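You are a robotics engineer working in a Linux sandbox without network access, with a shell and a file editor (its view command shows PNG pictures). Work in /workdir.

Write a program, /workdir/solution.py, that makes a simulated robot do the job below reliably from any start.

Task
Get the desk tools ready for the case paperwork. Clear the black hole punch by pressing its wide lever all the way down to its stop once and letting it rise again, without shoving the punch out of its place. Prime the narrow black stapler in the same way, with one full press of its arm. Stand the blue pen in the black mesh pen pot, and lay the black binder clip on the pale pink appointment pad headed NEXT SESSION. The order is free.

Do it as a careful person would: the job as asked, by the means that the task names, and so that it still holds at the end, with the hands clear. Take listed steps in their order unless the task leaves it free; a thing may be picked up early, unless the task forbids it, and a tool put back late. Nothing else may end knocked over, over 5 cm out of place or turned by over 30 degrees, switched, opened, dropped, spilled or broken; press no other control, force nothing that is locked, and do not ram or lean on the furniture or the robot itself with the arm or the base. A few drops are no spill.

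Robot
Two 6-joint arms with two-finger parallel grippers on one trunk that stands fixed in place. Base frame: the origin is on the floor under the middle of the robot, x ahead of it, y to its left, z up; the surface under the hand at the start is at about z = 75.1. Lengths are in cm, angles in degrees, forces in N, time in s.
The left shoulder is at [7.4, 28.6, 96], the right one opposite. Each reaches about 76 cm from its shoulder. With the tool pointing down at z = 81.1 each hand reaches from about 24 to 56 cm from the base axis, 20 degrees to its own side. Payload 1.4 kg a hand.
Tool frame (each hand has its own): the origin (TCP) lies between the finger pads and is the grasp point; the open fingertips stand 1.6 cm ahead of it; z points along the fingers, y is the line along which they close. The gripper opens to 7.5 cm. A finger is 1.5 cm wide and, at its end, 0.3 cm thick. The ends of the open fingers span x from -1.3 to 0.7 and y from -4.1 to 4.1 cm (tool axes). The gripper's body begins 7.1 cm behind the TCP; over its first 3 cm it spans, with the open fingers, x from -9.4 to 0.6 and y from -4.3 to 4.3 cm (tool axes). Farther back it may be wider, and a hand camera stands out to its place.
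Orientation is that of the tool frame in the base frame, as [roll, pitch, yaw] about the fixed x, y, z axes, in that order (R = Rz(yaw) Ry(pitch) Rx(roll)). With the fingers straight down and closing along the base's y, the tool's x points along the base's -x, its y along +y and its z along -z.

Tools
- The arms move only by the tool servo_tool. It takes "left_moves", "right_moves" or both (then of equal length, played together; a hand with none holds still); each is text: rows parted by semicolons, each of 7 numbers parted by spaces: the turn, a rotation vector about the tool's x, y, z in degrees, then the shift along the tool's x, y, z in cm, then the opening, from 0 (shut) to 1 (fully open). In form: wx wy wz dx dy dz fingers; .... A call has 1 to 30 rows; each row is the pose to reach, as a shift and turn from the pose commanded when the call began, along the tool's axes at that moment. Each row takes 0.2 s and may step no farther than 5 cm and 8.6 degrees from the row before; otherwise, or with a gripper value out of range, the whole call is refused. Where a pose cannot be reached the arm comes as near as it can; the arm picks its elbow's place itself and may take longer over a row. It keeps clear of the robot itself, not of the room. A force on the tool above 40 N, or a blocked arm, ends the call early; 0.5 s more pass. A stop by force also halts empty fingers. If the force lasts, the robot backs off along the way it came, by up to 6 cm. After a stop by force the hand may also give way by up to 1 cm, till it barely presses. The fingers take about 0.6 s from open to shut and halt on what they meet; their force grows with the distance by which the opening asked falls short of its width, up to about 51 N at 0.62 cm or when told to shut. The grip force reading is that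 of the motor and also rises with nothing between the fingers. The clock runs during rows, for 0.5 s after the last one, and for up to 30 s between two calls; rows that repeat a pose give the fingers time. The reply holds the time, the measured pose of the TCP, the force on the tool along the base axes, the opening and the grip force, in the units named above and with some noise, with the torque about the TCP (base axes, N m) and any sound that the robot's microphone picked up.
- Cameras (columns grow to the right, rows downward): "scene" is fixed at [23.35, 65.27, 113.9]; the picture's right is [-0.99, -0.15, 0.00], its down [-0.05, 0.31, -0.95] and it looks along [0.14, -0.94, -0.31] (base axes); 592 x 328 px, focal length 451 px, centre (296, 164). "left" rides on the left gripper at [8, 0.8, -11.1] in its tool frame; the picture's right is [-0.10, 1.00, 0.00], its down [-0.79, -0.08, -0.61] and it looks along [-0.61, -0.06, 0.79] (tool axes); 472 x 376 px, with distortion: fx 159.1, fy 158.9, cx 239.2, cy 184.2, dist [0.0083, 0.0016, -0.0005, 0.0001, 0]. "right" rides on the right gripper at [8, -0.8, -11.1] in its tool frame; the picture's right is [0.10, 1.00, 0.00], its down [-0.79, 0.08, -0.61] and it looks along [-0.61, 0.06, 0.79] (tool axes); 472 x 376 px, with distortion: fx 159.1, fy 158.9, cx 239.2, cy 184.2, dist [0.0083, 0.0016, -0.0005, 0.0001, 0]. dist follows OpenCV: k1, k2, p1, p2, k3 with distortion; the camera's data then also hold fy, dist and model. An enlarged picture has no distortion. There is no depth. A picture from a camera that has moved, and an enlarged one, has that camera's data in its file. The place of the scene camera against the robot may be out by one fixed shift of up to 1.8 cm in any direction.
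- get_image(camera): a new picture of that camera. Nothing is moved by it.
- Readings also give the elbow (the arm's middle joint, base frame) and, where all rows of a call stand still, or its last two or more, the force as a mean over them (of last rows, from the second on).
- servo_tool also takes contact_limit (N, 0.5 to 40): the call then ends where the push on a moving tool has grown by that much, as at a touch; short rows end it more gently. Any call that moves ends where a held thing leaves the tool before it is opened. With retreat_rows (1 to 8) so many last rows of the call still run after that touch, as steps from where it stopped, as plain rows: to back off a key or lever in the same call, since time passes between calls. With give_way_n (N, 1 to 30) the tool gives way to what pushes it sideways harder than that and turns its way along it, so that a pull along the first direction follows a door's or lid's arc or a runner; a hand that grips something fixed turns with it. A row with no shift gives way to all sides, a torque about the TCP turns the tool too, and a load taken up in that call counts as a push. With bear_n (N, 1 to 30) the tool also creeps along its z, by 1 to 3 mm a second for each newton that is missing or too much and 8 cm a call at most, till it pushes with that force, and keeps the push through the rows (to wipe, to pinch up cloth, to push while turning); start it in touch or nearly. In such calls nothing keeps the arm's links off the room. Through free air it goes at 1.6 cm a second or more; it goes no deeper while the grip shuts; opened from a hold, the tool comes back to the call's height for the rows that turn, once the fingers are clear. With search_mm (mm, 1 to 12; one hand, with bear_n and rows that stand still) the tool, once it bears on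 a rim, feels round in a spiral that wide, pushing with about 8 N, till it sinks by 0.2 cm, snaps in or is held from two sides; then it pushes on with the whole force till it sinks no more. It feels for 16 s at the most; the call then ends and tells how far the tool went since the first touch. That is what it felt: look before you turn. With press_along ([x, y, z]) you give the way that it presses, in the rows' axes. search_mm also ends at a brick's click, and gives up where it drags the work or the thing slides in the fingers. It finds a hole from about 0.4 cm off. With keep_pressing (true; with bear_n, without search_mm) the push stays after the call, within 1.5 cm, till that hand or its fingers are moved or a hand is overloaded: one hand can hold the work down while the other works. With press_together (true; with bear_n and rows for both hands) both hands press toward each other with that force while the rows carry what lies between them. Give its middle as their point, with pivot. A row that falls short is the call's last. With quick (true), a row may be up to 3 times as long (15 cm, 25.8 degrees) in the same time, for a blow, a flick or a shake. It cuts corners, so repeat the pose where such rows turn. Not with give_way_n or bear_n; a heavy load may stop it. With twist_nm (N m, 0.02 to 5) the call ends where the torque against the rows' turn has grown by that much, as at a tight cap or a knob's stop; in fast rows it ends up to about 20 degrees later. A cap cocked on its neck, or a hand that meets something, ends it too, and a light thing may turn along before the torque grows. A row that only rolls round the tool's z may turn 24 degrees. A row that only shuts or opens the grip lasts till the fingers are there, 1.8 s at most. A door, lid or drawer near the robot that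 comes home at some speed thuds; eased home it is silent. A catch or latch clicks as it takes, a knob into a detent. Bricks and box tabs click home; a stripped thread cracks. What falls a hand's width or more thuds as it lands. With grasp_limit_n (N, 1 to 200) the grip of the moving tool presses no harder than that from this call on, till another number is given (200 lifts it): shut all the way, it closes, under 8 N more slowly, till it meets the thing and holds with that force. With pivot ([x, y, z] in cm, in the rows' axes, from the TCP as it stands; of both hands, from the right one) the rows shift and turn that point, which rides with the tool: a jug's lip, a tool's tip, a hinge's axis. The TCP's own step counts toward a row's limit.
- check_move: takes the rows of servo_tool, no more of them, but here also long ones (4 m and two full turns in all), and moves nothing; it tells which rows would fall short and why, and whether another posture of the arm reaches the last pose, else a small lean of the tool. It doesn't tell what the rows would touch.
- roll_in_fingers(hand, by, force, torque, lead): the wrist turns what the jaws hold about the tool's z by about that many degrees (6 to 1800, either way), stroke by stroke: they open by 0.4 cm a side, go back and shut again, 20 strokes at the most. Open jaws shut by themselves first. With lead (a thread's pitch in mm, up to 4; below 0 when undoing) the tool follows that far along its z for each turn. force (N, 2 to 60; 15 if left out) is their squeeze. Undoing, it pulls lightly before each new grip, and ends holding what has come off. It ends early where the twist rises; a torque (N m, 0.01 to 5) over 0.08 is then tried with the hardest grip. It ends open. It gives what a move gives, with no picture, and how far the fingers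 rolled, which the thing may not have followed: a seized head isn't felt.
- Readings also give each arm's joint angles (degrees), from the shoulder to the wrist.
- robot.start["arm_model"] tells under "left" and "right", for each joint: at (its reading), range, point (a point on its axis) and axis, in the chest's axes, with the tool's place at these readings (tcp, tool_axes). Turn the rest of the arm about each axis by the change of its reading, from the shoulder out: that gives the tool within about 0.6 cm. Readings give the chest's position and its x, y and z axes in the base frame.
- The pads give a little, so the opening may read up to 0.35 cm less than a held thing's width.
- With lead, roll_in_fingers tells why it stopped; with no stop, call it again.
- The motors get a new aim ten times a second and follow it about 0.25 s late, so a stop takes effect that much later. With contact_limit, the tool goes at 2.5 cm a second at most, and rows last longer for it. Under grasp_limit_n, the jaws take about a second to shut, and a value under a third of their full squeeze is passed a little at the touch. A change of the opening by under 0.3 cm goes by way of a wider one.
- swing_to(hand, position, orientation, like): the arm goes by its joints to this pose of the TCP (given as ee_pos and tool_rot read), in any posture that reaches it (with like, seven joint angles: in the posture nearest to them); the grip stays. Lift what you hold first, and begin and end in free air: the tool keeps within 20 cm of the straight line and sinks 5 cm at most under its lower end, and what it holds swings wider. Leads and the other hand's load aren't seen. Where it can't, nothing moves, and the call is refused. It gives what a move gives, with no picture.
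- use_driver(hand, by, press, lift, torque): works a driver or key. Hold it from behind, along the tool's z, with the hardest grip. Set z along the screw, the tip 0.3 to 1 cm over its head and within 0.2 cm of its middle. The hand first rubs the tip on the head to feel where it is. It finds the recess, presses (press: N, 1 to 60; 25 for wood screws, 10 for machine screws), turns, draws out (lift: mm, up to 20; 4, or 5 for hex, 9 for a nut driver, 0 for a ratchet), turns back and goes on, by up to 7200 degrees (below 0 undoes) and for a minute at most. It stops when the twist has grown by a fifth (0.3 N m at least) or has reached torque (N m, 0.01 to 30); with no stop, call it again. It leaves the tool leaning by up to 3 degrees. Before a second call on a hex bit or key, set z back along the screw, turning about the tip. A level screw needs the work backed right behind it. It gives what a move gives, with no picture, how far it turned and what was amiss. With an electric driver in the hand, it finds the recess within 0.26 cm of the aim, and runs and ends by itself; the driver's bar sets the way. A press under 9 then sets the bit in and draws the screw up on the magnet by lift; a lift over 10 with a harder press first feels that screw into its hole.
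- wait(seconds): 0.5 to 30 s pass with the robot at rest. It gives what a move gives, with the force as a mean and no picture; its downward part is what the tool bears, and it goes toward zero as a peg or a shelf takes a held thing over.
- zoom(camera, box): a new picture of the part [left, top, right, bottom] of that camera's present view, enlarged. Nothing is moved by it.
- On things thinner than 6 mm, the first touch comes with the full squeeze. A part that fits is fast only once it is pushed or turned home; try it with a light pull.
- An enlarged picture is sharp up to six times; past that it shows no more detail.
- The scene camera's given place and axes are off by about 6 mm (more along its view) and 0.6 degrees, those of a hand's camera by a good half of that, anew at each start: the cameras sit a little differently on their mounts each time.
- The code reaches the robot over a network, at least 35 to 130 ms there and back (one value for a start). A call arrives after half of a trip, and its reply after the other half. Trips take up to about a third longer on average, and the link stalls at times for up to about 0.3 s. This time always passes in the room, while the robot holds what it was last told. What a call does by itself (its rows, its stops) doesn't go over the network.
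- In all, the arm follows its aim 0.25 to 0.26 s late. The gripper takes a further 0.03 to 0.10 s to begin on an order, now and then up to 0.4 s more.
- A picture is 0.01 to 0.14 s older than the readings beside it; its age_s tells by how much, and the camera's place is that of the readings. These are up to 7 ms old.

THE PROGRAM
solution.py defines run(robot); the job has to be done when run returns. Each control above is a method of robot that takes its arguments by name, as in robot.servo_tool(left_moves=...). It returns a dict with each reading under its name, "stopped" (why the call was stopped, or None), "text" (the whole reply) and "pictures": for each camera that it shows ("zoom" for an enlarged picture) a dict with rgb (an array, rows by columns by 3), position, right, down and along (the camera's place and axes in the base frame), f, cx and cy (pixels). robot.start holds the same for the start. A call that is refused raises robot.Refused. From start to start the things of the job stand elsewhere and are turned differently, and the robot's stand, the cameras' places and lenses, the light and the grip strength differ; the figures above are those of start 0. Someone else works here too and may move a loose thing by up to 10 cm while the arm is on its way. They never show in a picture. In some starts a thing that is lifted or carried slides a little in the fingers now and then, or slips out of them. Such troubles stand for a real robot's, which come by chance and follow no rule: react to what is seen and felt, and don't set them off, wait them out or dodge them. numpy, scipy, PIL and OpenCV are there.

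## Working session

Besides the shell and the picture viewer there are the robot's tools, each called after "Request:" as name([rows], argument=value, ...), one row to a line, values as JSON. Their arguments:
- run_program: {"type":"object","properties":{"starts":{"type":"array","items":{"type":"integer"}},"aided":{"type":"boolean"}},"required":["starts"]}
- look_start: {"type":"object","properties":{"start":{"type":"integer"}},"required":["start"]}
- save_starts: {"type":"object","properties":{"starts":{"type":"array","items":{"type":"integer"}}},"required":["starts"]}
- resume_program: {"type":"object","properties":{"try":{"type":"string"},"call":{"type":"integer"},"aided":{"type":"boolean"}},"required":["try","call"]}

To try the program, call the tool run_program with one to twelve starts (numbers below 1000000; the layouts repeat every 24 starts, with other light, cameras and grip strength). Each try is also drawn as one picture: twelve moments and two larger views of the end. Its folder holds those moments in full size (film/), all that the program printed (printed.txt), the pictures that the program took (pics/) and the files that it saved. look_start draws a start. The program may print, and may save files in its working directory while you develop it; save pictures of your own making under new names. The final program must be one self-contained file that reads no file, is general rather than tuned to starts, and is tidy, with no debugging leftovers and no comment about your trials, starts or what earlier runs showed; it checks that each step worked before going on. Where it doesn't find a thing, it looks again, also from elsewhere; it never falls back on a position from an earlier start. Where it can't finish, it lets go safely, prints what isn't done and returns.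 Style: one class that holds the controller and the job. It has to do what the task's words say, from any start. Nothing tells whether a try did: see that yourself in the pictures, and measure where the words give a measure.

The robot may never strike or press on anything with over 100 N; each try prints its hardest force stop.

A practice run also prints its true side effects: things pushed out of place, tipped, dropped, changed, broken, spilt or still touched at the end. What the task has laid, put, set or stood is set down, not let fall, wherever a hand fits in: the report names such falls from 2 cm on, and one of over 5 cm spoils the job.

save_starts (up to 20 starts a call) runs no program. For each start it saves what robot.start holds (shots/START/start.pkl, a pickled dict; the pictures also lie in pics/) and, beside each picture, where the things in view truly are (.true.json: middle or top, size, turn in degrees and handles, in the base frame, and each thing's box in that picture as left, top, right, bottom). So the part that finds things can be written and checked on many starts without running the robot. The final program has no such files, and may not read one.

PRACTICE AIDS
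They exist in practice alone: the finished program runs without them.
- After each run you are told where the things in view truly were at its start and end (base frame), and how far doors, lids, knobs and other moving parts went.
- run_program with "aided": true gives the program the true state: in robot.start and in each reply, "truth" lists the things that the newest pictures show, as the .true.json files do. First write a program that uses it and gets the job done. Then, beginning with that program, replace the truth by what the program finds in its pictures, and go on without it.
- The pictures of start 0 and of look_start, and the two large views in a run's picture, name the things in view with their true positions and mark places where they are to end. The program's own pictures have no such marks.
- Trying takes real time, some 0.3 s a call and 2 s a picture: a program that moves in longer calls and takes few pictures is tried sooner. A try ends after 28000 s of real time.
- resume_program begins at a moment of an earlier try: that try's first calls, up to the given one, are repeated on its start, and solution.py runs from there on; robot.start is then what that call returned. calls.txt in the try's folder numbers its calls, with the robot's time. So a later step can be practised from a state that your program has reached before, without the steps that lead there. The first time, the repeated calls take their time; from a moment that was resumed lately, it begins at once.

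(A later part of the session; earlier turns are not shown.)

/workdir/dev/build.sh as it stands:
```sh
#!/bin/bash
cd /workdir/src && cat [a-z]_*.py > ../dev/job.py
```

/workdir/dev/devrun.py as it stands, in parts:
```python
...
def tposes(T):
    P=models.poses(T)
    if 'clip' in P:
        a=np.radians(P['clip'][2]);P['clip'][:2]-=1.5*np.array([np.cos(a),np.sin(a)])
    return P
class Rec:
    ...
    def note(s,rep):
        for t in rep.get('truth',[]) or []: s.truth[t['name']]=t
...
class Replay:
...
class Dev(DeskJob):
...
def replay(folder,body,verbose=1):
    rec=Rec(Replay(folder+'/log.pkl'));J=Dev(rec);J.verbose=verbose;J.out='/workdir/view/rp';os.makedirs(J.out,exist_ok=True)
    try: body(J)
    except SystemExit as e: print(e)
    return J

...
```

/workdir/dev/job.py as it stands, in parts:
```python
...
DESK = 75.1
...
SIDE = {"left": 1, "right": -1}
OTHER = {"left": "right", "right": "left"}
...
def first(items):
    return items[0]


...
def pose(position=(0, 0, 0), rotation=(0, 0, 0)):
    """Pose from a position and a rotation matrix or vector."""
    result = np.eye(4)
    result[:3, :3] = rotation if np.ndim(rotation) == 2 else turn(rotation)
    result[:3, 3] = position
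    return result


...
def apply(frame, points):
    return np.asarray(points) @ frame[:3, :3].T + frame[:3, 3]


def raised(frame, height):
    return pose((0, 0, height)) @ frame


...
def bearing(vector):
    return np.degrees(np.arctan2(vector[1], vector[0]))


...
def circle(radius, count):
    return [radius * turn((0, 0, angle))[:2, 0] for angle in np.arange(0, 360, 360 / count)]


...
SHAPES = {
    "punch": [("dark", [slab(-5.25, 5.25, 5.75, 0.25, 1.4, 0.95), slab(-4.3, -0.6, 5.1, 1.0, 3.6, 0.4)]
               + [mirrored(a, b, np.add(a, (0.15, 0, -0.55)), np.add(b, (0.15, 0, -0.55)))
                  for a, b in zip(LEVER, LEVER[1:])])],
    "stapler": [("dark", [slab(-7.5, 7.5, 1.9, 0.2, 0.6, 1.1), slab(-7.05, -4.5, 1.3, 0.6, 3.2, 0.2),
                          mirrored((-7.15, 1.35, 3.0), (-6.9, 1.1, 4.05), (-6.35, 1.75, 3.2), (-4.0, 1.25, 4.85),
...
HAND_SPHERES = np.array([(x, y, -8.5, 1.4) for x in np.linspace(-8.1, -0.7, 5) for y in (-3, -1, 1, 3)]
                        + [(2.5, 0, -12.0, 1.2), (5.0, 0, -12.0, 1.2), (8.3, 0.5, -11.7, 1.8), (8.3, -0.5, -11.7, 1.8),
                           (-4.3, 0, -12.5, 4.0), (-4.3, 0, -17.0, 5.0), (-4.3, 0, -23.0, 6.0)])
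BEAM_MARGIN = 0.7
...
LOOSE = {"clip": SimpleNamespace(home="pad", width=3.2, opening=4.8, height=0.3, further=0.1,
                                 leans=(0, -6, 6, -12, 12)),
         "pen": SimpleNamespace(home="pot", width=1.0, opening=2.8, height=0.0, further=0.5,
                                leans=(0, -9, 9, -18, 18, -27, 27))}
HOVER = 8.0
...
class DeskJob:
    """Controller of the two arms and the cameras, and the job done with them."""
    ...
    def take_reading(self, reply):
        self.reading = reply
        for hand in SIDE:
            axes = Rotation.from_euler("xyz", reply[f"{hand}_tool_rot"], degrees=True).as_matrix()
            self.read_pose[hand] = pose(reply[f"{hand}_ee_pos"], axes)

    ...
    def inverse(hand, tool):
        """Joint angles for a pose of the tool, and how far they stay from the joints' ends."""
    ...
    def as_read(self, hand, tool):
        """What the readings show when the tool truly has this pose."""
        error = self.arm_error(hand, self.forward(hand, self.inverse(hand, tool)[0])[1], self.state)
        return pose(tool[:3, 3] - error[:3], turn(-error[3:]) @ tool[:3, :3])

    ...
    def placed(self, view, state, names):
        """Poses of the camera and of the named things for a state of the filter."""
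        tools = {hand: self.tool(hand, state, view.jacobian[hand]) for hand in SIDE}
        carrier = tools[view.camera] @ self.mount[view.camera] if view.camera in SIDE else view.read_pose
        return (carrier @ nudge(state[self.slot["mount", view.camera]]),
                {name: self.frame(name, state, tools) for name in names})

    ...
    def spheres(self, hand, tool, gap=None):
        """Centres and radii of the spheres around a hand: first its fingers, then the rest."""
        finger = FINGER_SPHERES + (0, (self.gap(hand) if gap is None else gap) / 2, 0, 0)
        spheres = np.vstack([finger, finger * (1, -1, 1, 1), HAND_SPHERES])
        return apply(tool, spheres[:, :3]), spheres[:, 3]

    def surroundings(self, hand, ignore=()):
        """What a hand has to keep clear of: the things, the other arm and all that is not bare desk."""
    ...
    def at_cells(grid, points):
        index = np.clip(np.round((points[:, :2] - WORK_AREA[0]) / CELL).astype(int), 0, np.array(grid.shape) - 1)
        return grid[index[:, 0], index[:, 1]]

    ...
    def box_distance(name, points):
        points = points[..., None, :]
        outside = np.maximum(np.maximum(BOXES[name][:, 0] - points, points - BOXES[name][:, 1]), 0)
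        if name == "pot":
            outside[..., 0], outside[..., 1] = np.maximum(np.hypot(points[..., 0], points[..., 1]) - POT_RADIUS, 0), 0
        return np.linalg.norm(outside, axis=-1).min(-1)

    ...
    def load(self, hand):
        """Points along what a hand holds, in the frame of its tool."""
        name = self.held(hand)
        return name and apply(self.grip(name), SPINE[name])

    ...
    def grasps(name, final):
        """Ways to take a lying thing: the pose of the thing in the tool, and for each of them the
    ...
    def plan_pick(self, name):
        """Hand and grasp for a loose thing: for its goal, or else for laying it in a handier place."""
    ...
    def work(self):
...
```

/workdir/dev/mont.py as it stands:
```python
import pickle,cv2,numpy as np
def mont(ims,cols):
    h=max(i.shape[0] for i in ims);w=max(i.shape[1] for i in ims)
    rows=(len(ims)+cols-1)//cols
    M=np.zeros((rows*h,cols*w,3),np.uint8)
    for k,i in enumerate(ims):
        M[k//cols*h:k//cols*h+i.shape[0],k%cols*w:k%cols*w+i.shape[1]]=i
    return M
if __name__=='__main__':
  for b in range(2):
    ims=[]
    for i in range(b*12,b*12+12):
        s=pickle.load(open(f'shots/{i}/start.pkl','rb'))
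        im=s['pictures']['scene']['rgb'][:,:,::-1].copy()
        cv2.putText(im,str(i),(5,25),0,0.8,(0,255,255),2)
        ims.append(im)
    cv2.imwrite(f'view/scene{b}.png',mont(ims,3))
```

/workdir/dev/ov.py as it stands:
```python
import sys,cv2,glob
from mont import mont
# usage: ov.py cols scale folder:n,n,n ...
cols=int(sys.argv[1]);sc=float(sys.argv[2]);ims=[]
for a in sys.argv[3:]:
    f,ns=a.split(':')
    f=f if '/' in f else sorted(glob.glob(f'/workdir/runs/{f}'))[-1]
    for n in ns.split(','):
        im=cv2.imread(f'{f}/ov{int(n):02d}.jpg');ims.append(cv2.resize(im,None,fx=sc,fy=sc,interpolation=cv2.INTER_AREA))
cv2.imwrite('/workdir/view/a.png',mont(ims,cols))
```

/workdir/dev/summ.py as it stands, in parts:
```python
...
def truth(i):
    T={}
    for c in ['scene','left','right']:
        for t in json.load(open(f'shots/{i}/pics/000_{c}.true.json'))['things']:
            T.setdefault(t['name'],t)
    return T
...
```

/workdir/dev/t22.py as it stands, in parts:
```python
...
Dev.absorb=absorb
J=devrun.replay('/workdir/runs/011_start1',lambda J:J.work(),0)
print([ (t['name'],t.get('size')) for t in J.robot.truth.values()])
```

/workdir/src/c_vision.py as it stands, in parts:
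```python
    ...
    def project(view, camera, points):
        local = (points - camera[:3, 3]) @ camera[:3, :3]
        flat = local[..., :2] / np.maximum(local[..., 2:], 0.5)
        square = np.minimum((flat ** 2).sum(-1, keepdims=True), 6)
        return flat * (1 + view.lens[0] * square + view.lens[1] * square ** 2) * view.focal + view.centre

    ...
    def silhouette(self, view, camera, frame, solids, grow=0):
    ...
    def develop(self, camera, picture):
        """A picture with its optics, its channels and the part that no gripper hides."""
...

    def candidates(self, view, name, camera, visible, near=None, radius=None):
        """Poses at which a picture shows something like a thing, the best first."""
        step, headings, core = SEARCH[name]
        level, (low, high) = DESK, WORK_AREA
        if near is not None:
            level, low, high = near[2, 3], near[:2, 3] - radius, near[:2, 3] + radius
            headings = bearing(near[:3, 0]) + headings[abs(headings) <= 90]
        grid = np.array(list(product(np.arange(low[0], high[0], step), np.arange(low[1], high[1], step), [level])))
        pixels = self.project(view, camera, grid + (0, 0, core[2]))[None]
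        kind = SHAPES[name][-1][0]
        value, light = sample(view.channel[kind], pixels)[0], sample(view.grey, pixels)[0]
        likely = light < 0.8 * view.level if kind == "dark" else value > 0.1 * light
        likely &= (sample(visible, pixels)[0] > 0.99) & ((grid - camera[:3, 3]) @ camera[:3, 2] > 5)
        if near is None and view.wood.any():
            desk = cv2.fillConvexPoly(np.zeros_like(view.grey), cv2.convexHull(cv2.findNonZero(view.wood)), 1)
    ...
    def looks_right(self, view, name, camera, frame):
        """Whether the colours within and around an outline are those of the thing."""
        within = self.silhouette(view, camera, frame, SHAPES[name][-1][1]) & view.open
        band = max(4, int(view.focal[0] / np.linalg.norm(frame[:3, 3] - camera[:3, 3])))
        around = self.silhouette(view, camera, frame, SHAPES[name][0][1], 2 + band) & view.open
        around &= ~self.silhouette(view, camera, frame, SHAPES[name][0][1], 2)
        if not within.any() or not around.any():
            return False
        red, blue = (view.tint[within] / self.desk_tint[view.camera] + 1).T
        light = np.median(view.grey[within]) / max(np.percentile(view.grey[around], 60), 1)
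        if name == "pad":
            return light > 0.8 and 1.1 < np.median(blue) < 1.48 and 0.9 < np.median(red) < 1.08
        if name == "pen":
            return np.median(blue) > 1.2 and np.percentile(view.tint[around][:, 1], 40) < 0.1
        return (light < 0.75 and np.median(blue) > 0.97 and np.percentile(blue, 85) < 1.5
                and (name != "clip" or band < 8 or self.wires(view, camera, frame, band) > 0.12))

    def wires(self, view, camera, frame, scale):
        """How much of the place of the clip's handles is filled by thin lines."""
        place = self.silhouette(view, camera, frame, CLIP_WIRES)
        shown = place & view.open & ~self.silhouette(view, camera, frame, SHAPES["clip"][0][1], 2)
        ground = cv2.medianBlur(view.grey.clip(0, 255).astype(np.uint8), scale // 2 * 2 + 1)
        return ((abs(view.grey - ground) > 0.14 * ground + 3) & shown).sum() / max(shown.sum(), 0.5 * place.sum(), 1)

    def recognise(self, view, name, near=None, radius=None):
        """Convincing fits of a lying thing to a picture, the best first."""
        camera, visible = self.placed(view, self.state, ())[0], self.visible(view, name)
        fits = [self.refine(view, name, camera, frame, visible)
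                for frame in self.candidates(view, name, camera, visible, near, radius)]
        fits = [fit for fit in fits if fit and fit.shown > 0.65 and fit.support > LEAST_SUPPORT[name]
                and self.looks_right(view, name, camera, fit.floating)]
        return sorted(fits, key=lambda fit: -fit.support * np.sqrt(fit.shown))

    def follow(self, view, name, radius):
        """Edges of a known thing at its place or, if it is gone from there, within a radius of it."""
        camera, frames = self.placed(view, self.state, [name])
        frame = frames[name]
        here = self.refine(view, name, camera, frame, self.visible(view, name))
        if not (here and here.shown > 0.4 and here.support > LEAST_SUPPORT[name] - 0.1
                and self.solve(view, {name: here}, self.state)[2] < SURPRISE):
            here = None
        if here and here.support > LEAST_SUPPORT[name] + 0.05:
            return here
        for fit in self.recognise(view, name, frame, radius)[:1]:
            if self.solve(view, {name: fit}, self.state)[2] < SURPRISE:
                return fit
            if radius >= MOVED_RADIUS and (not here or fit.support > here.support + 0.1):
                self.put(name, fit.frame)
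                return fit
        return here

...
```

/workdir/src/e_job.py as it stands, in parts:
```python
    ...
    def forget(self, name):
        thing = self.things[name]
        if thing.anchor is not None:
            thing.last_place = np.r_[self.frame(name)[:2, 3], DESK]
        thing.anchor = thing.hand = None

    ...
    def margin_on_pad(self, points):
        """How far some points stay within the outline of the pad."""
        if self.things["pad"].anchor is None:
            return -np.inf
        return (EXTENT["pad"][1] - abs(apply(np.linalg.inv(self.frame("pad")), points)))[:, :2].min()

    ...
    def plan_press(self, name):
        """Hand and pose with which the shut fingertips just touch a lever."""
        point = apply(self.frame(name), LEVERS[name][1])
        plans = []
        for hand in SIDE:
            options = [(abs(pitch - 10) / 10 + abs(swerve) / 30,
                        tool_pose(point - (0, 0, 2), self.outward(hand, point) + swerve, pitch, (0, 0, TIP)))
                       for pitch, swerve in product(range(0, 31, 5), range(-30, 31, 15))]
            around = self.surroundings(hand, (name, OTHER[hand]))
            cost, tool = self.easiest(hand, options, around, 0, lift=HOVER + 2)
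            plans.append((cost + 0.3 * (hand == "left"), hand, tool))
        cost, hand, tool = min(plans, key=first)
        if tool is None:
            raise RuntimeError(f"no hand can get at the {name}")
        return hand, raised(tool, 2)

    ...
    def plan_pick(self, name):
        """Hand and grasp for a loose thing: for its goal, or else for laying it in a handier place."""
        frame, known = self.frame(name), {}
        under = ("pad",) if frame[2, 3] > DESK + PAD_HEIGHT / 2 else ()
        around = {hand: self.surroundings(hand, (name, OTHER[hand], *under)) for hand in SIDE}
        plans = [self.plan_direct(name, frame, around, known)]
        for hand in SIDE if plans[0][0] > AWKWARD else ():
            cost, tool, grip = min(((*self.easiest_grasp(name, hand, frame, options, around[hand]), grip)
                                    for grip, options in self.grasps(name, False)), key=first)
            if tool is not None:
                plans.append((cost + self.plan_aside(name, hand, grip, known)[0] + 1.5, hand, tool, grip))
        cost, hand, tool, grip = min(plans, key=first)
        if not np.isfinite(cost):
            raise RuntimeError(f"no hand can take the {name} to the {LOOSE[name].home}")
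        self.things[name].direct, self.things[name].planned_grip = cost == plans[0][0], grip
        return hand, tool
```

```bash
cd /workdir/dev; cat > t23.py <<'EOF'
import sys,devrun
from devrun import *
class Stop(SystemExit): pass
def pp(s,name):
    if name==sys.argv[2]: raise SystemExit('stop')
    return DeskJob.plan_pick(s,name)
Dev.plan_pick=pp
import io,contextlib
with contextlib.redirect_stdout(io.StringIO()):
    J=devrun.replay('/workdir/runs/'+sys.argv[1],lambda J:J.work(),0)
s=J;name=sys.argv[2]
P=tposes(list(s.robot.truth.values()))
for n in SHAPES: print(n,s.frame(n)[:3,3],round(bearing(s.frame(n)[:3,0])),P.get(n))
for h in SIDE: print(h,s.state[s.slot['arm',h]])
frame=s.frame(name);rows=[]
for hand in SIDE:
    around=s.surroundings(hand,(name,OTHER[hand]))
    for grip,options in s.grasps(name,False):
        for cost,tool in options:
            T=frame@tool
            margin=min(s.inverse(hand,raised(T,h))[1] for h in (0,HOVER))
            c,r=s.spheres(hand,T,LOOSE[name].opening)
            body=slice(-len(HAND_SPHERES),None)
            desk=(c[body,2]-r[body]-DESK-s.at_cells(around.heights,c[body])).min()
            read=apply(s.as_read(hand,T)@np.linalg.inv(T),c)
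            beam=(s.box_distance('beam',read)-r).min()-BEAM_MARGIN
            th={n:(s.box_distance(n,apply(i,c))-r).min() for n,i in around.boxes.items()}
            k=min(th,key=th.get)
            rows.append((min(desk,beam,th[k],(margin-3)/3+0.4),hand,'head %.0f pitch %.0f lean %.0f'%(bearing(T[:3,1])-90,np.degrees(np.arcsin(-T[2,0])),np.degrees(np.arcsin(T[2,1]))),'margin %.1f desk %.1f beam %.1f %s %.1f'%(margin,desk,beam,k,th[k]),s.inverse(hand,T)[0].round()))
for r in sorted(rows,key=lambda r:-r[0])[:12]: print('%.2f'%r[0],*r[1:])
m=(around.heights>0).astype(np.uint8)*120+(s.bare>0)*100
cv2.imwrite('/workdir/view/b.png',cv2.resize(m[::-1,::-1].astype(np.uint8),None,fx=3,fy=3,interpolation=0))
EOF
for s in 48 50; do OMP_NUM_THREADS=1 python t23.py 012_start$s clip; done
```

```text
punch [ 39.74 -10.35  75.1 ] 135 [ 39.17 -11.05 135.  ]
stapler [ 26.29 -19.03  75.1 ] 45 [ 25.57 -19.65  45.  ]
pot [56.27  0.52 75.1 ] 8 [ 55.6  -0.1 147. ]
pad [ 54.32 -21.14  75.1 ] 34 [  53.5  -21.8 -147. ]
pen [48.98  7.27 75.1 ] -143 [  48.2    6.7 -143. ]
clip [ 36.65 -11.87  75.1 ] -47 [ 19.91  -6.5  222.  ]
left [ 0.18 -0.13 -0.41 -0.54  2.14 -1.44  0.1  -0.37  0.06]
right [ 0.31  0.16  0.07 -1.45  0.18  1.11 -0.06  0.3   0.34]
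-0.10 left head -47 pitch 10 lean 0 margin 5.1 desk 9.1 beam 10.6 punch -0.1 [54. 69. 45. 57. 91.  7.]
-0.10 left head -47 pitch 10 lean -6 margin 10.3 desk 8.6 beam 11.5 punch -0.1 [52. 68. 47. 55. 85.  6.]
-0.10 left head -47 pitch 10 lean -12 margin 12.8 desk 8.3 beam 12.3 punch -0.1 [49. 67. 48. 54. 79.  5.]
-0.10 left head -47 pitch 15 lean 0 margin 28.0 desk 9.0 beam 9.8 punch -0.1 [54. 61. 60. 44. 92.  7.]
-0.10 left head -47 pitch 15 lean -6 margin 30.3 desk 8.5 beam 10.6 punch -0.1 [52. 60. 61. 43. 86.  6.]
-0.10 left head -47 pitch 15 lean 6 margin 25.5 desk 8.5 beam 9.0 punch -0.1 [56. 62. 58. 46. 98.  7.]
-0.10 left head -47 pitch 15 lean -12 margin 31.7 desk 8.2 beam 11.4 punch -0.1 [50. 60. 62. 42. 79.  6.]
-0.10 left head -47 pitch 15 lean 12 margin 21.8 desk 8.2 beam 8.2 punch -0.1 [ 58.  64.  55.  49. 104.   8.]
-0.10 left head -47 pitch 20 lean 0 margin 40.6 desk 8.4 beam 9.1 punch -0.1 [54. 55. 71. 34. 93.  7.]
-0.10 left head -47 pitch 20 lean -6 margin 42.3 desk 8.2 beam 9.8 punch -0.1 [52. 55. 73. 32. 86.  7.]
-0.10 left head -47 pitch 20 lean 6 margin 39.1 desk 8.2 beam 8.4 punch -0.1 [56. 57. 69. 35. 99.  7.]
-0.10 left head -47 pitch 20 lean -12 margin 43.4 desk 8.1 beam 10.6 punch -0.1 [50. 55. 73. 31. 80.  7.]
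punch [ 38.54 -10.15  75.1 ] 134 [ 39.47 -10.75 135.  ]
stapler [ 24.92 -18.95  75.1 ] 45 [ 25.87 -19.35  45.  ]
pot [53.41  5.69 75.1 ] -3 [ 54.2   4.7 -18. ]
pad [ 53.44 -17.72  75.1 ] -39 [ 53.7 -18.6 141. ]
pen [32.85  6.89 75.1 ] -88 [ 33.5   6.2 -88. ]
clip [ 34.98 -11.93  75.1 ] 139 [ 21.14  -5.25 -50.  ]
left [ 0.07  0.47  0.87  2.72  2.7  -0.92  0.36 -0.01  0.64]
right [ 0.49  0.31  0.92  0.65 -0.98 -1.71 -0.17 -0.07  0.54]
-0.10 left head -41 pitch 10 lean 0 margin 12.8 desk 9.1 beam 9.0 punch -0.1 [55. 66. 49. 55. 92. 14.]
-0.10 left head -41 pitch 10 lean 6 margin 2.2 desk 8.6 beam 8.1 punch -0.1 [57. 69. 43. 59. 98. 15.]
-0.10 left head -41 pitch 10 lean -6 margin 19.7 desk 8.6 beam 9.8 punch -0.1 [53. 65. 53. 51. 86. 13.]
-0.10 left head -41 pitch 10 lean -12 margin 24.1 desk 8.3 beam 10.6 punch -0.1 [51. 63. 56. 49. 80. 12.]
-0.10 left head -41 pitch 15 lean 0 margin 30.2 desk 9.0 beam 8.2 punch -0.1 [55. 60. 62. 44. 94. 14.]
-0.10 left head -41 pitch 15 lean 6 margin 26.5 desk 8.5 beam 7.4 punch -0.1 [ 58.  62.  58.  47. 100.  15.]
-0.10 left head -41 pitch 15 lean -6 margin 33.9 desk 8.5 beam 9.0 punch -0.1 [53. 58. 66. 40. 87. 13.]
-0.10 left head -41 pitch 15 lean 12 margin 20.0 desk 8.2 beam 6.6 punch -0.1 [ 60.  65.  53.  51. 106.  16.]
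-0.10 left head -41 pitch 15 lean -12 margin 36.7 desk 8.2 beam 9.7 punch -0.1 [51. 57. 68. 38. 81. 13.]
-0.10 left head -41 pitch 20 lean 0 margin 41.0 desk 8.4 beam 7.5 punch -0.1 [56. 54. 73. 33. 95. 14.]
-0.10 left head -41 pitch 20 lean 6 margin 37.9 desk 8.2 beam 6.8 punch -0.1 [ 58.  56.  70.  36. 101.  14.]
-0.10 left head -41 pitch 20 lean -6 margin 44.3 desk 8.2 beam 8.2 punch -0.1 [54. 53. 76. 30. 89. 14.]
```

```bash
cd /workdir; for s in 48 50; do echo == $s; awk '/> press stapler/{exit} {print}' runs/012_start$s/log.txt | cut -c1-200; done
```

```text
== 48
> survey left c0
  pic0 c1 left f530: left(x) 0.36
  pic1 c2 left f159: 
  pic2 c4 left f450: stapler 0.90 [0.3 0.8 3]
  pic3 c5 left f637: pot 0.89 [0.2 1.8 0]
  pic4 c8 left f636: pen 0.85 [0.3 1.6 1]
  pic5 c10 left f637: clip 0.95 [16.7 -4.5 93]
  pic6 c12 left f530: left(x) 0.32
  pic7 c13 left f159: stapler 1.00 [0.9 1.1 2] | pot 0.98 [0.3 1.8 0] | pen 0.98 [0.4 1.5 1] | clip(x) 0.22 [16.7 -4.6 92]
  pic8 c14 left f637: punch 0.99 [0.5 1.6 1]
  pic9 c15 left f637: pad 0.97 [0.8 1.5 1]
  pic10 c17 left f526: left(x) 0.37
  pic11 c18 left f159: punch 0.97 [0.3 1.3 1] | stapler 0.91 [0.5 1.1 1] | pot 0.85 [0.3 1.3 0] | pad 1.00 [0.4 1.2 1] | pen 0.92 [0.5 1.2 -0]
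  pic12 c20 left f526: left 1.00
  pic13 c21 left f159: punch 0.90 [0.4 1.1 1] | stapler 0.84 [0.6 0.9 1] | pot 0.98 [0.4 1.2 0] | pad 1.00 [0.6 1.1 1] | pen 0.90 [0.6 1.1 -0]
> survey right c22
  pic14 c23 right f505: right 0.96
  pic15 c24 right f159: punch 0.97 [0.6 0.7 1] | stapler 0.95 [0.7 0.5 1] | pad 1.00 [0.8 0.8 1] | pen 0.97 [0.6 0.7 -0]
  pic16 c26 right f159: punch 0.88 [0.6 0.7 1] | stapler 1.00 [0.7 0.5 1] | pot 0.86 [0.5 0.9 0] | pad 1.00 [0.7 0.9 1] | pen 1.00 [0.6 0.7 -0]
  pic17 c28 right f159: punch 0.90 [0.5 0.6 1] | pot 0.94 [0.5 0.7 0] | pad 1.00 [0.7 0.8 1]
  pic18 c30 right f159: punch 0.92 [0.5 0.6 1] | stapler 1.00 [0.6 0.5 1] | pot 1.00 [0.5 0.7 0] | pad 1.00 [0.7 0.8 1] | pen 0.95 [0.6 0.6 -0]
== 50
> survey left c0
  pic0 c1 left f526: left(x) 0.12
  pic1 c2 left f159: 
  pic2 c6 left f637: pot 0.91 [-1.9 0.5 0]
  pic3 c7 left f637: pen 0.94 [-1.6 -0.1 1]
  pic4 c9 left f637: clip 0.79 [13.1 -7.5 -169]
  pic5 c11 left f530: left(x) 0.34
  pic6 c12 left f159: pot 0.99 [-1.7 1.6 0] | pen 0.83 [-1.5 0.4 2]
  pic7 c14 left f637: stapler 0.88 [-0.6 0.4 3]
  pic8 c15 left f637: pad 0.99 [-0.3 1.0 2]
  pic9 c17 left f521: left(x) 0.16
  pic10 c18 left f159: stapler 0.91 [-0.8 0.2 2] | pot 0.95 [-1.4 1.1 0] | pad 1.00 [-0.6 0.8 1] | pen 0.83 [-1.1 0.5 1] | clip 0.50 [13.5 -6.8 -169]
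  pic11 c21 left f516: left 0.95
  pic12 c22 left f159: stapler 0.98 [-0.7 0.2 1] | pot 0.97 [-1.3 1.0 0] | pad 0.97 [-0.4 0.7 1] | pen 0.77 [-1.0 0.5 1] | clip 0.55 [13.6 -6.8 -170]
  pic13 c23 left f431: punch 0.68 [-1.1 0.7 2]
> survey right c24
  pic14 c25 right f505: right(x) 0.10
  pic15 c26 right f159: punch 0.97 [-0.8 0.8 1] | stapler 0.96 [-0.6 0.5 1] | pad 1.00 [-0.3 1.0 1] | pen 0.92 [-0.7 0.7 0]
  pic16 c28 right f508: right 1.00
  pic17 c29 right f159: punch 0.87 [-1.0 0.6 1] | stapler 1.00 [-0.9 0.5 1] | pot 0.89 [-1.1 0.9 0] | pad 0.99 [-0.7 0.7 0] | pen 0.79 [-0.8 0.6 -0]
  pic18 c31 right f159: punch 0.88 [-1.0 0.6 1] | pot 0.93 [-1.0 0.9 0] | pad 0.90 [-0.6 0.8 1] | pen 0.93 [-0.9 0.6 -0]
  pic19 c33 right f159: punch 0.93 [-1.0 0.6 1] | pot 1.00 [-1.1 0.9 0] | pad 1.00 [-0.6 0.8 1] | pen 0.81 [-0.9 0.6 0]
```

```bash
cd /workdir/dev; python ov.py 3 0.5 '../runs/012_start48:1,5,7' '../runs/012_start50:1,4,12'
```

```text
(no output)
```

View /workdir/view/a.png

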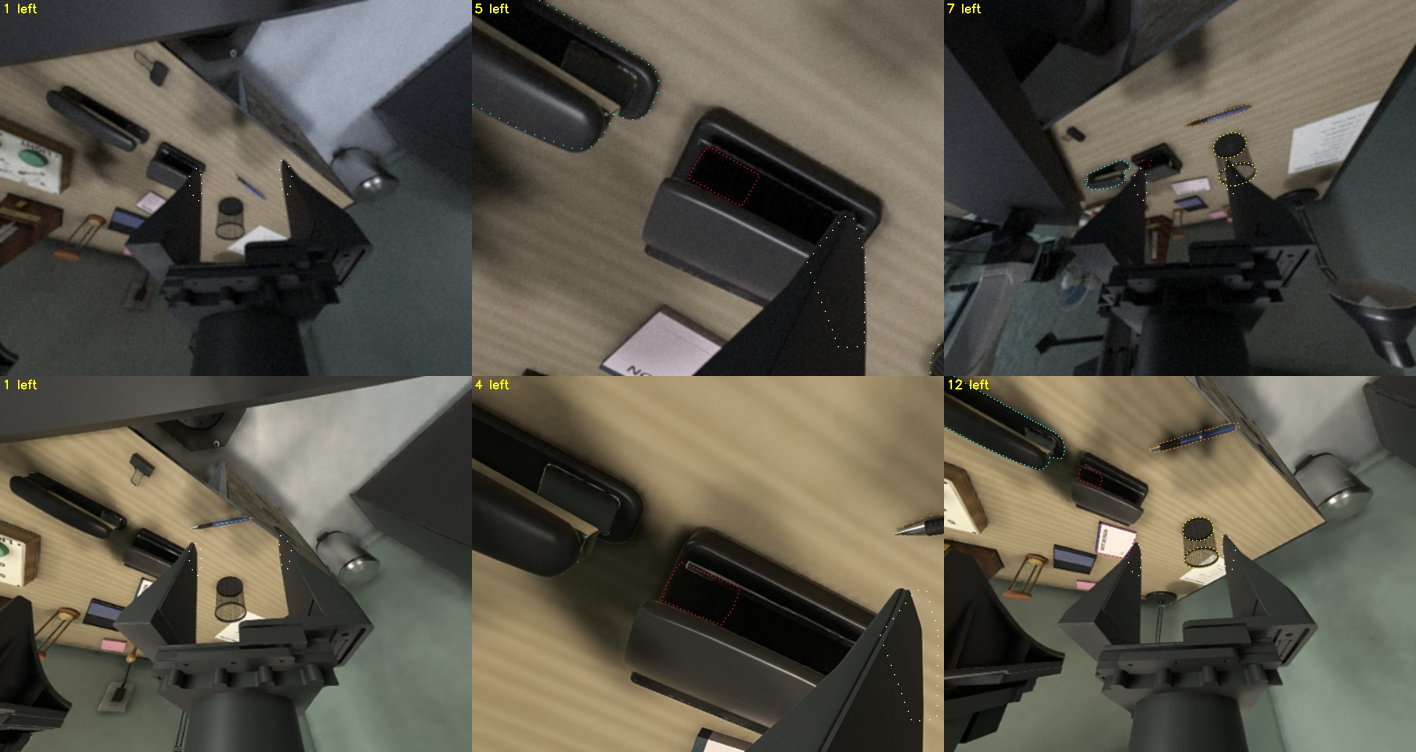

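```bash
cd /workdir/src; python - <<'EOF'
def sub(f,a,b):
    s=open(f).read(); assert s.count(a)==1,(f,a,s.count(a)); open(f,'w').write(s.replace(a,b))
sub('c_vision.py','''        return (light < 0.75 and np.median(blue) > 0.97 and np.percentile(blue, 85) < 1.5
                and (name != "clip" or band < 8 or self.wires(view, camera, frame, band) > 0.12))
''','''        black = light < 0.75 and np.median(blue) > 0.97 and np.percentile(blue, 85) < 1.5
        if name == "clip":
            ground = ((view.wood > 0) | (view.grey > 0.75 * view.level))[around].mean()
            return (black and (ground > 0.4 or self.margin_on_pad([frame[:3, 3]]) > -1)
                    and (band < 8 or self.wires(view, camera, frame, band) > 0.12))
        return black
''')
sub('e_job.py','''        if not np.isfinite(cost):
            raise RuntimeError(f"no hand can take''','''        if not np.isfinite(cost):
            self.forget(name)
            raise RuntimeError(f"no hand can take''')
sub('e_job.py','''        if tool is None:
            raise RuntimeError(f"no hand can get at''','''        if tool is None:
            self.forget(name)
            raise RuntimeError(f"no hand can get at''')
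EOF
bash ../dev/build.sh; cd ../dev; cat > t24.py <<'EOF'
# recognise one thing in every recorded picture, with nothing else known
import sys,devrun,glob
from devrun import *
name=sys.argv[1]
for folder in sys.argv[2:]:
    start,calls=pickle.load(open(f'/workdir/runs/{folder}/log.pkl','rb'))
    rec=Rec(Replay(f'/workdir/runs/{folder}/log.pkl'));J=Dev(rec);out=[]
    for i,(n,k,rep) in enumerate(calls[:36]):
        rec.note(rep)
        if n=='servo_tool': J.take_reading(rep)
        else:
            v=J.develop(k['camera'],list(rep['pictures'].values())[0])
            if n=='zoom' and not J.desk_tint: continue
            if n=='zoom' and i==0: J.desk_tint={};continue
            P=tposes(list(rec.truth.values()))
            fits=J.recognise(v,name)
            if fits or n=='get_image': out.append(f'c{i+1}{k["camera"][0]}{"z" if n=="zoom" else ""}:'+','.join(f'{np.linalg.norm(f.frame[:2,3]-P[name][:2]):.0f}/{f.support:.2f}' for f in fits[:4]))
    print(folder,' '.join(out))
EOF
OMP_NUM_THREADS=1 python t24.py clip 011_start1 012_start48 012_start50 012_start53 012_start57
```

```text
011_start1 c2l:1/1.00,1/1.00,46/1.00,14/0.87 c4lz:34/0.70,16/0.73 c6lz:36/0.71,34/0.72 c7lz:1/0.98,1/0.73,15/0.70 c9lz:1/0.93,47/0.74 c10l:1/1.00,1/1.00,47/1.00,1/1.00 c11lz:1/0.96 c14l:1/1.00,1/0.96,13/0.86,11/0.86 c16lz:34/0.79 c17l:2/1.00,16/0.95,2/0.93,44/0.87 c19rz:12/0.81 c20r:1/1.00,1/1.00,12/0.93,19/0.87 c22rz:0/0.97 c23r:0/1.00,0/1.00,0/0.76 c25r:0/1.00,0/1.00,0/1.00 c27r:1/0.97,1/0.97,51/0.75
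012_start48 c2l:1/1.00,1/1.00,15/0.93,13/0.88 c4lz:13/0.84 c9lz:1/0.98,14/0.91,14/0.91 c12lz:14/0.83 c13l:2/1.00,1/1.00,2/1.00,53/0.89 c18l:1/1.00,1/0.97,14/0.80,12/0.79 c21l:15/0.87,13/0.87,50/0.87,51/0.86 c24r:1/1.00,1/0.94,20/0.83,20/0.79 c26r:1/1.00,1/0.93,15/0.84,14/0.81 c28r: c30r:
012_start50 c2l:4/1.00,4/1.00 c6lz:37/0.78,41/0.75 c11lz:17/0.81 c12l:4/1.00,3/1.00,54/0.89,54/0.89 c13lz:17/0.81 c14lz:17/0.81 c17lz:37/0.72 c18l:4/0.97,4/0.87 c19lz:16/0.83 c21lz:43/0.75 c22l: c26r:2/1.00,2/1.00 c28rz:51/0.75,52/0.71 c29r:2/1.00,2/1.00,52/0.90,15/0.71 c31r:14/0.83 c33r: c36rz:21/0.74
012_start53 c2l:1/1.00,1/0.94,18/0.89,19/1.00 c3lz:18/0.88 c5lz:18/0.83 c6lz:39/0.71 c8lz:1/0.98 c9lz:1/0.99 c11lz:2/0.97,2/0.97,58/0.71 c12l:2/1.00,2/1.00,56/0.89,56/0.89 c13lz:2/0.94 c17l:2/1.00,2/0.96,19/0.88,23/0.80 c19l:60/0.92,60/0.92,22/0.85,59/0.77 c22r:1/1.00,1/1.00,1/1.00 c24r:2/1.00,2/1.00,2/0.94 c26r:2/1.00,2/1.00,2/0.96 c28r:2/1.00,2/1.00,52/0.80,53/0.77
012_start57 c2l:1/1.00,1/1.00 c7lz:21/0.89 c8lz:1/0.99 c10l:0/1.00,1/0.96,50/0.80,50/0.80 c11lz:14/0.75 c16r:0/1.00,1/1.00,0/1.00 c21r:19/0.76,24/0.76,19/0.73 c23r:0/1.00,0/1.00,0/1.00,20/0.75 c25r:1/1.00,1/1.00,1/1.00
```

```bash
cd /workdir/src; python - <<'EOF'
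def sub(f,a,b):
    s=open(f).read(); assert s.count(a)==1,(f,a,s.count(a)); open(f,'w').write(s.replace(a,b))
sub('c_vision.py','''    def candidates(self, view, name, camera, visible, near=None, radius=None):
        """Poses at which a picture shows something like a thing, the best first."""
''','''    def candidates(self, view, name, camera, visible, near=None, radius=None, angle=180):
        """Poses at which a picture shows something like a thing, the best first: anywhere, or
        within a radius and an angle of a pose."""
''')
sub('c_vision.py','headings[abs(headings) <= 90]','headings[abs(headings) <= angle]')
sub('c_vision.py','def recognise(self, view, name, near=None, radius=None):','def recognise(self, view, name, *region):')
sub('c_vision.py','self.candidates(view, name, camera, visible, near, radius)]','self.candidates(view, name, camera, visible, *region)]')
sub('c_vision.py','self.recognise(view, name, frame, radius)[:1]','self.recognise(view, name, frame, radius, 90)[:1]')
EOF
bash ../dev/build.sh; cd ../dev; cat > t25.py <<'EOF'
import sys,devrun,glob
from devrun import *
name='clip';T=[];F=[];tiles=[]
for folder in sys.argv[1:]:
    start,calls=pickle.load(open(f'/workdir/runs/{folder}/log.pkl','rb'))
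    rec=Rec(Replay(f'/workdir/runs/{folder}/log.pkl'));J=Dev(rec);out=[]
    for i,(n,k,rep) in enumerate(calls[:90]):
        rec.note(rep)
        if n=='servo_tool': J.take_reading(rep)
        elif i>0:
            v=J.develop(k['camera'],list(rep['pictures'].values())[0])
            P=tposes(list(rec.truth.values()))
            if n!='zoom': continue
            cam=J.placed(v,J.state,())[0];done=[]
            for f in J.recognise(v,name):
                if any(np.linalg.norm(f.frame[:3,3]-d)<2 for d in done): continue
                done.append(f.frame[:3,3])
                frame=f.floating
                band=max(4,int(v.focal[0]/np.linalg.norm(frame[:3,3]-cam[:3,3])))
                around=J.silhouette(v,cam,frame,SHAPES[name][0][1],2+band)&v.open&~J.silhouette(v,cam,frame,SHAPES[name][0][1],2)
                within=J.silhouette(v,cam,frame,SHAPES[name][0][1])
                g=((v.wood>0)|(v.grey>0.75*v.level))[around].mean()
                dark=(v.grey[around]<1.5*np.median(v.grey[within])).mean()
                err=np.linalg.norm(f.frame[:2,3]-P[name][:2])
                t=f'{f.support:.2f} g{g:.2f} d{dark:.2f} w{J.wires(v,cam,frame,band):.2f}'
                (T if err<5 else F).append(t)
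                if err>=5:
                    c=J.project(v,cam,frame[:3,3][None])[0];im=v.rgb[:,:,::-1].copy()
                    for p in J.project(v,cam,apply(frame,f.points)): cv2.circle(im,(int(p[0]),int(p[1])),0,(0,0,255),-1)
                    im=cv2.getRectSubPix(im,(180,150),tuple(map(float,c)));cv2.putText(im,t,(0,12),0,0.4,(0,255,255),1);tiles.append(im)
print('true',*T,sep=' | ');print('false',*F,sep=' | ')
tiles=tiles[:35];tiles+=[tiles[0]*0]*(-len(tiles)%7)
cv2.imwrite('/workdir/view/a.png',np.vstack([np.hstack(tiles[i:i+7]) for i in range(0,len(tiles),7)]))
EOF
OMP_NUM_THREADS=1 python t25.py 011_start1 012_start48 012_start50 012_start53 012_start57
```

```text
true | 0.98 g1.00 d0.00 w0.25 | 0.93 g1.00 d0.00 w0.29 | 0.96 g1.00 d0.00 w0.31 | 0.97 g1.00 d0.00 w0.20 | 0.99 g1.00 d0.23 w0.19 | 0.98 g1.00 d0.02 w0.12 | 0.98 g0.99 d0.01 w0.21 | 0.99 g0.87 d0.13 w0.21 | 0.97 g0.94 d0.06 w0.20 | 0.94 g0.99 d0.01 w0.24 | 0.97 g0.74 d0.24 w0.15 | 0.99 g1.00 d0.00 w0.23
false | 0.70 g0.64 d0.56 w0.45 | 0.73 g0.85 d0.12 w0.13 | 0.71 g0.59 d0.61 w0.45 | 0.72 g0.55 d0.60 w0.39 | 0.70 g0.68 d0.34 w0.14 | 0.74 g0.49 d0.12 w0.00 | 0.79 g0.65 d0.55 w0.39 | 0.81 g0.40 d0.07 w0.24 | 0.84 g0.51 d0.08 w0.13 | 0.91 g0.57 d0.05 w0.44 | 0.83 g0.59 d0.40 w0.12 | 0.82 g0.51 d0.49 w0.34 | 0.76 g0.42 d0.50 w0.30 | 0.74 g0.83 d0.38 w0.44 | 0.78 g0.62 d0.61 w0.39 | 0.75 g0.72 d0.69 w0.37 | 0.81 g0.42 d0.50 w0.20 | 0.81 g0.43 d0.48 w0.20 | 0.81 g0.43 d0.49 w0.25 | 0.72 g0.67 d0.47 w0.31 | 0.83 g0.46 d0.45 w0.13 | 0.75 g0.91 d0.57 w0.28 | 0.75 g0.92 d0.43 w0.15 | 0.74 g0.66 d0.33 w0.19 | 0.81 g0.57 d0.44 w0.00 | 0.74 g0.55 d0.46 w0.00 | 0.88 g0.44 d0.07 w0.27 | 0.83 g0.42 d0.08 w0.28 | 0.71 g0.68 d0.51 w0.26 | 0.71 g0.49 d0.15 w0.00 | 0.73 g0.51 d0.52 w0.18 | 0.73 g0.66 d0.31 w0.17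 | 0.89 g0.62 d0.43 w0.56 | 0.75 g0.72 d0.26 w0.17
```

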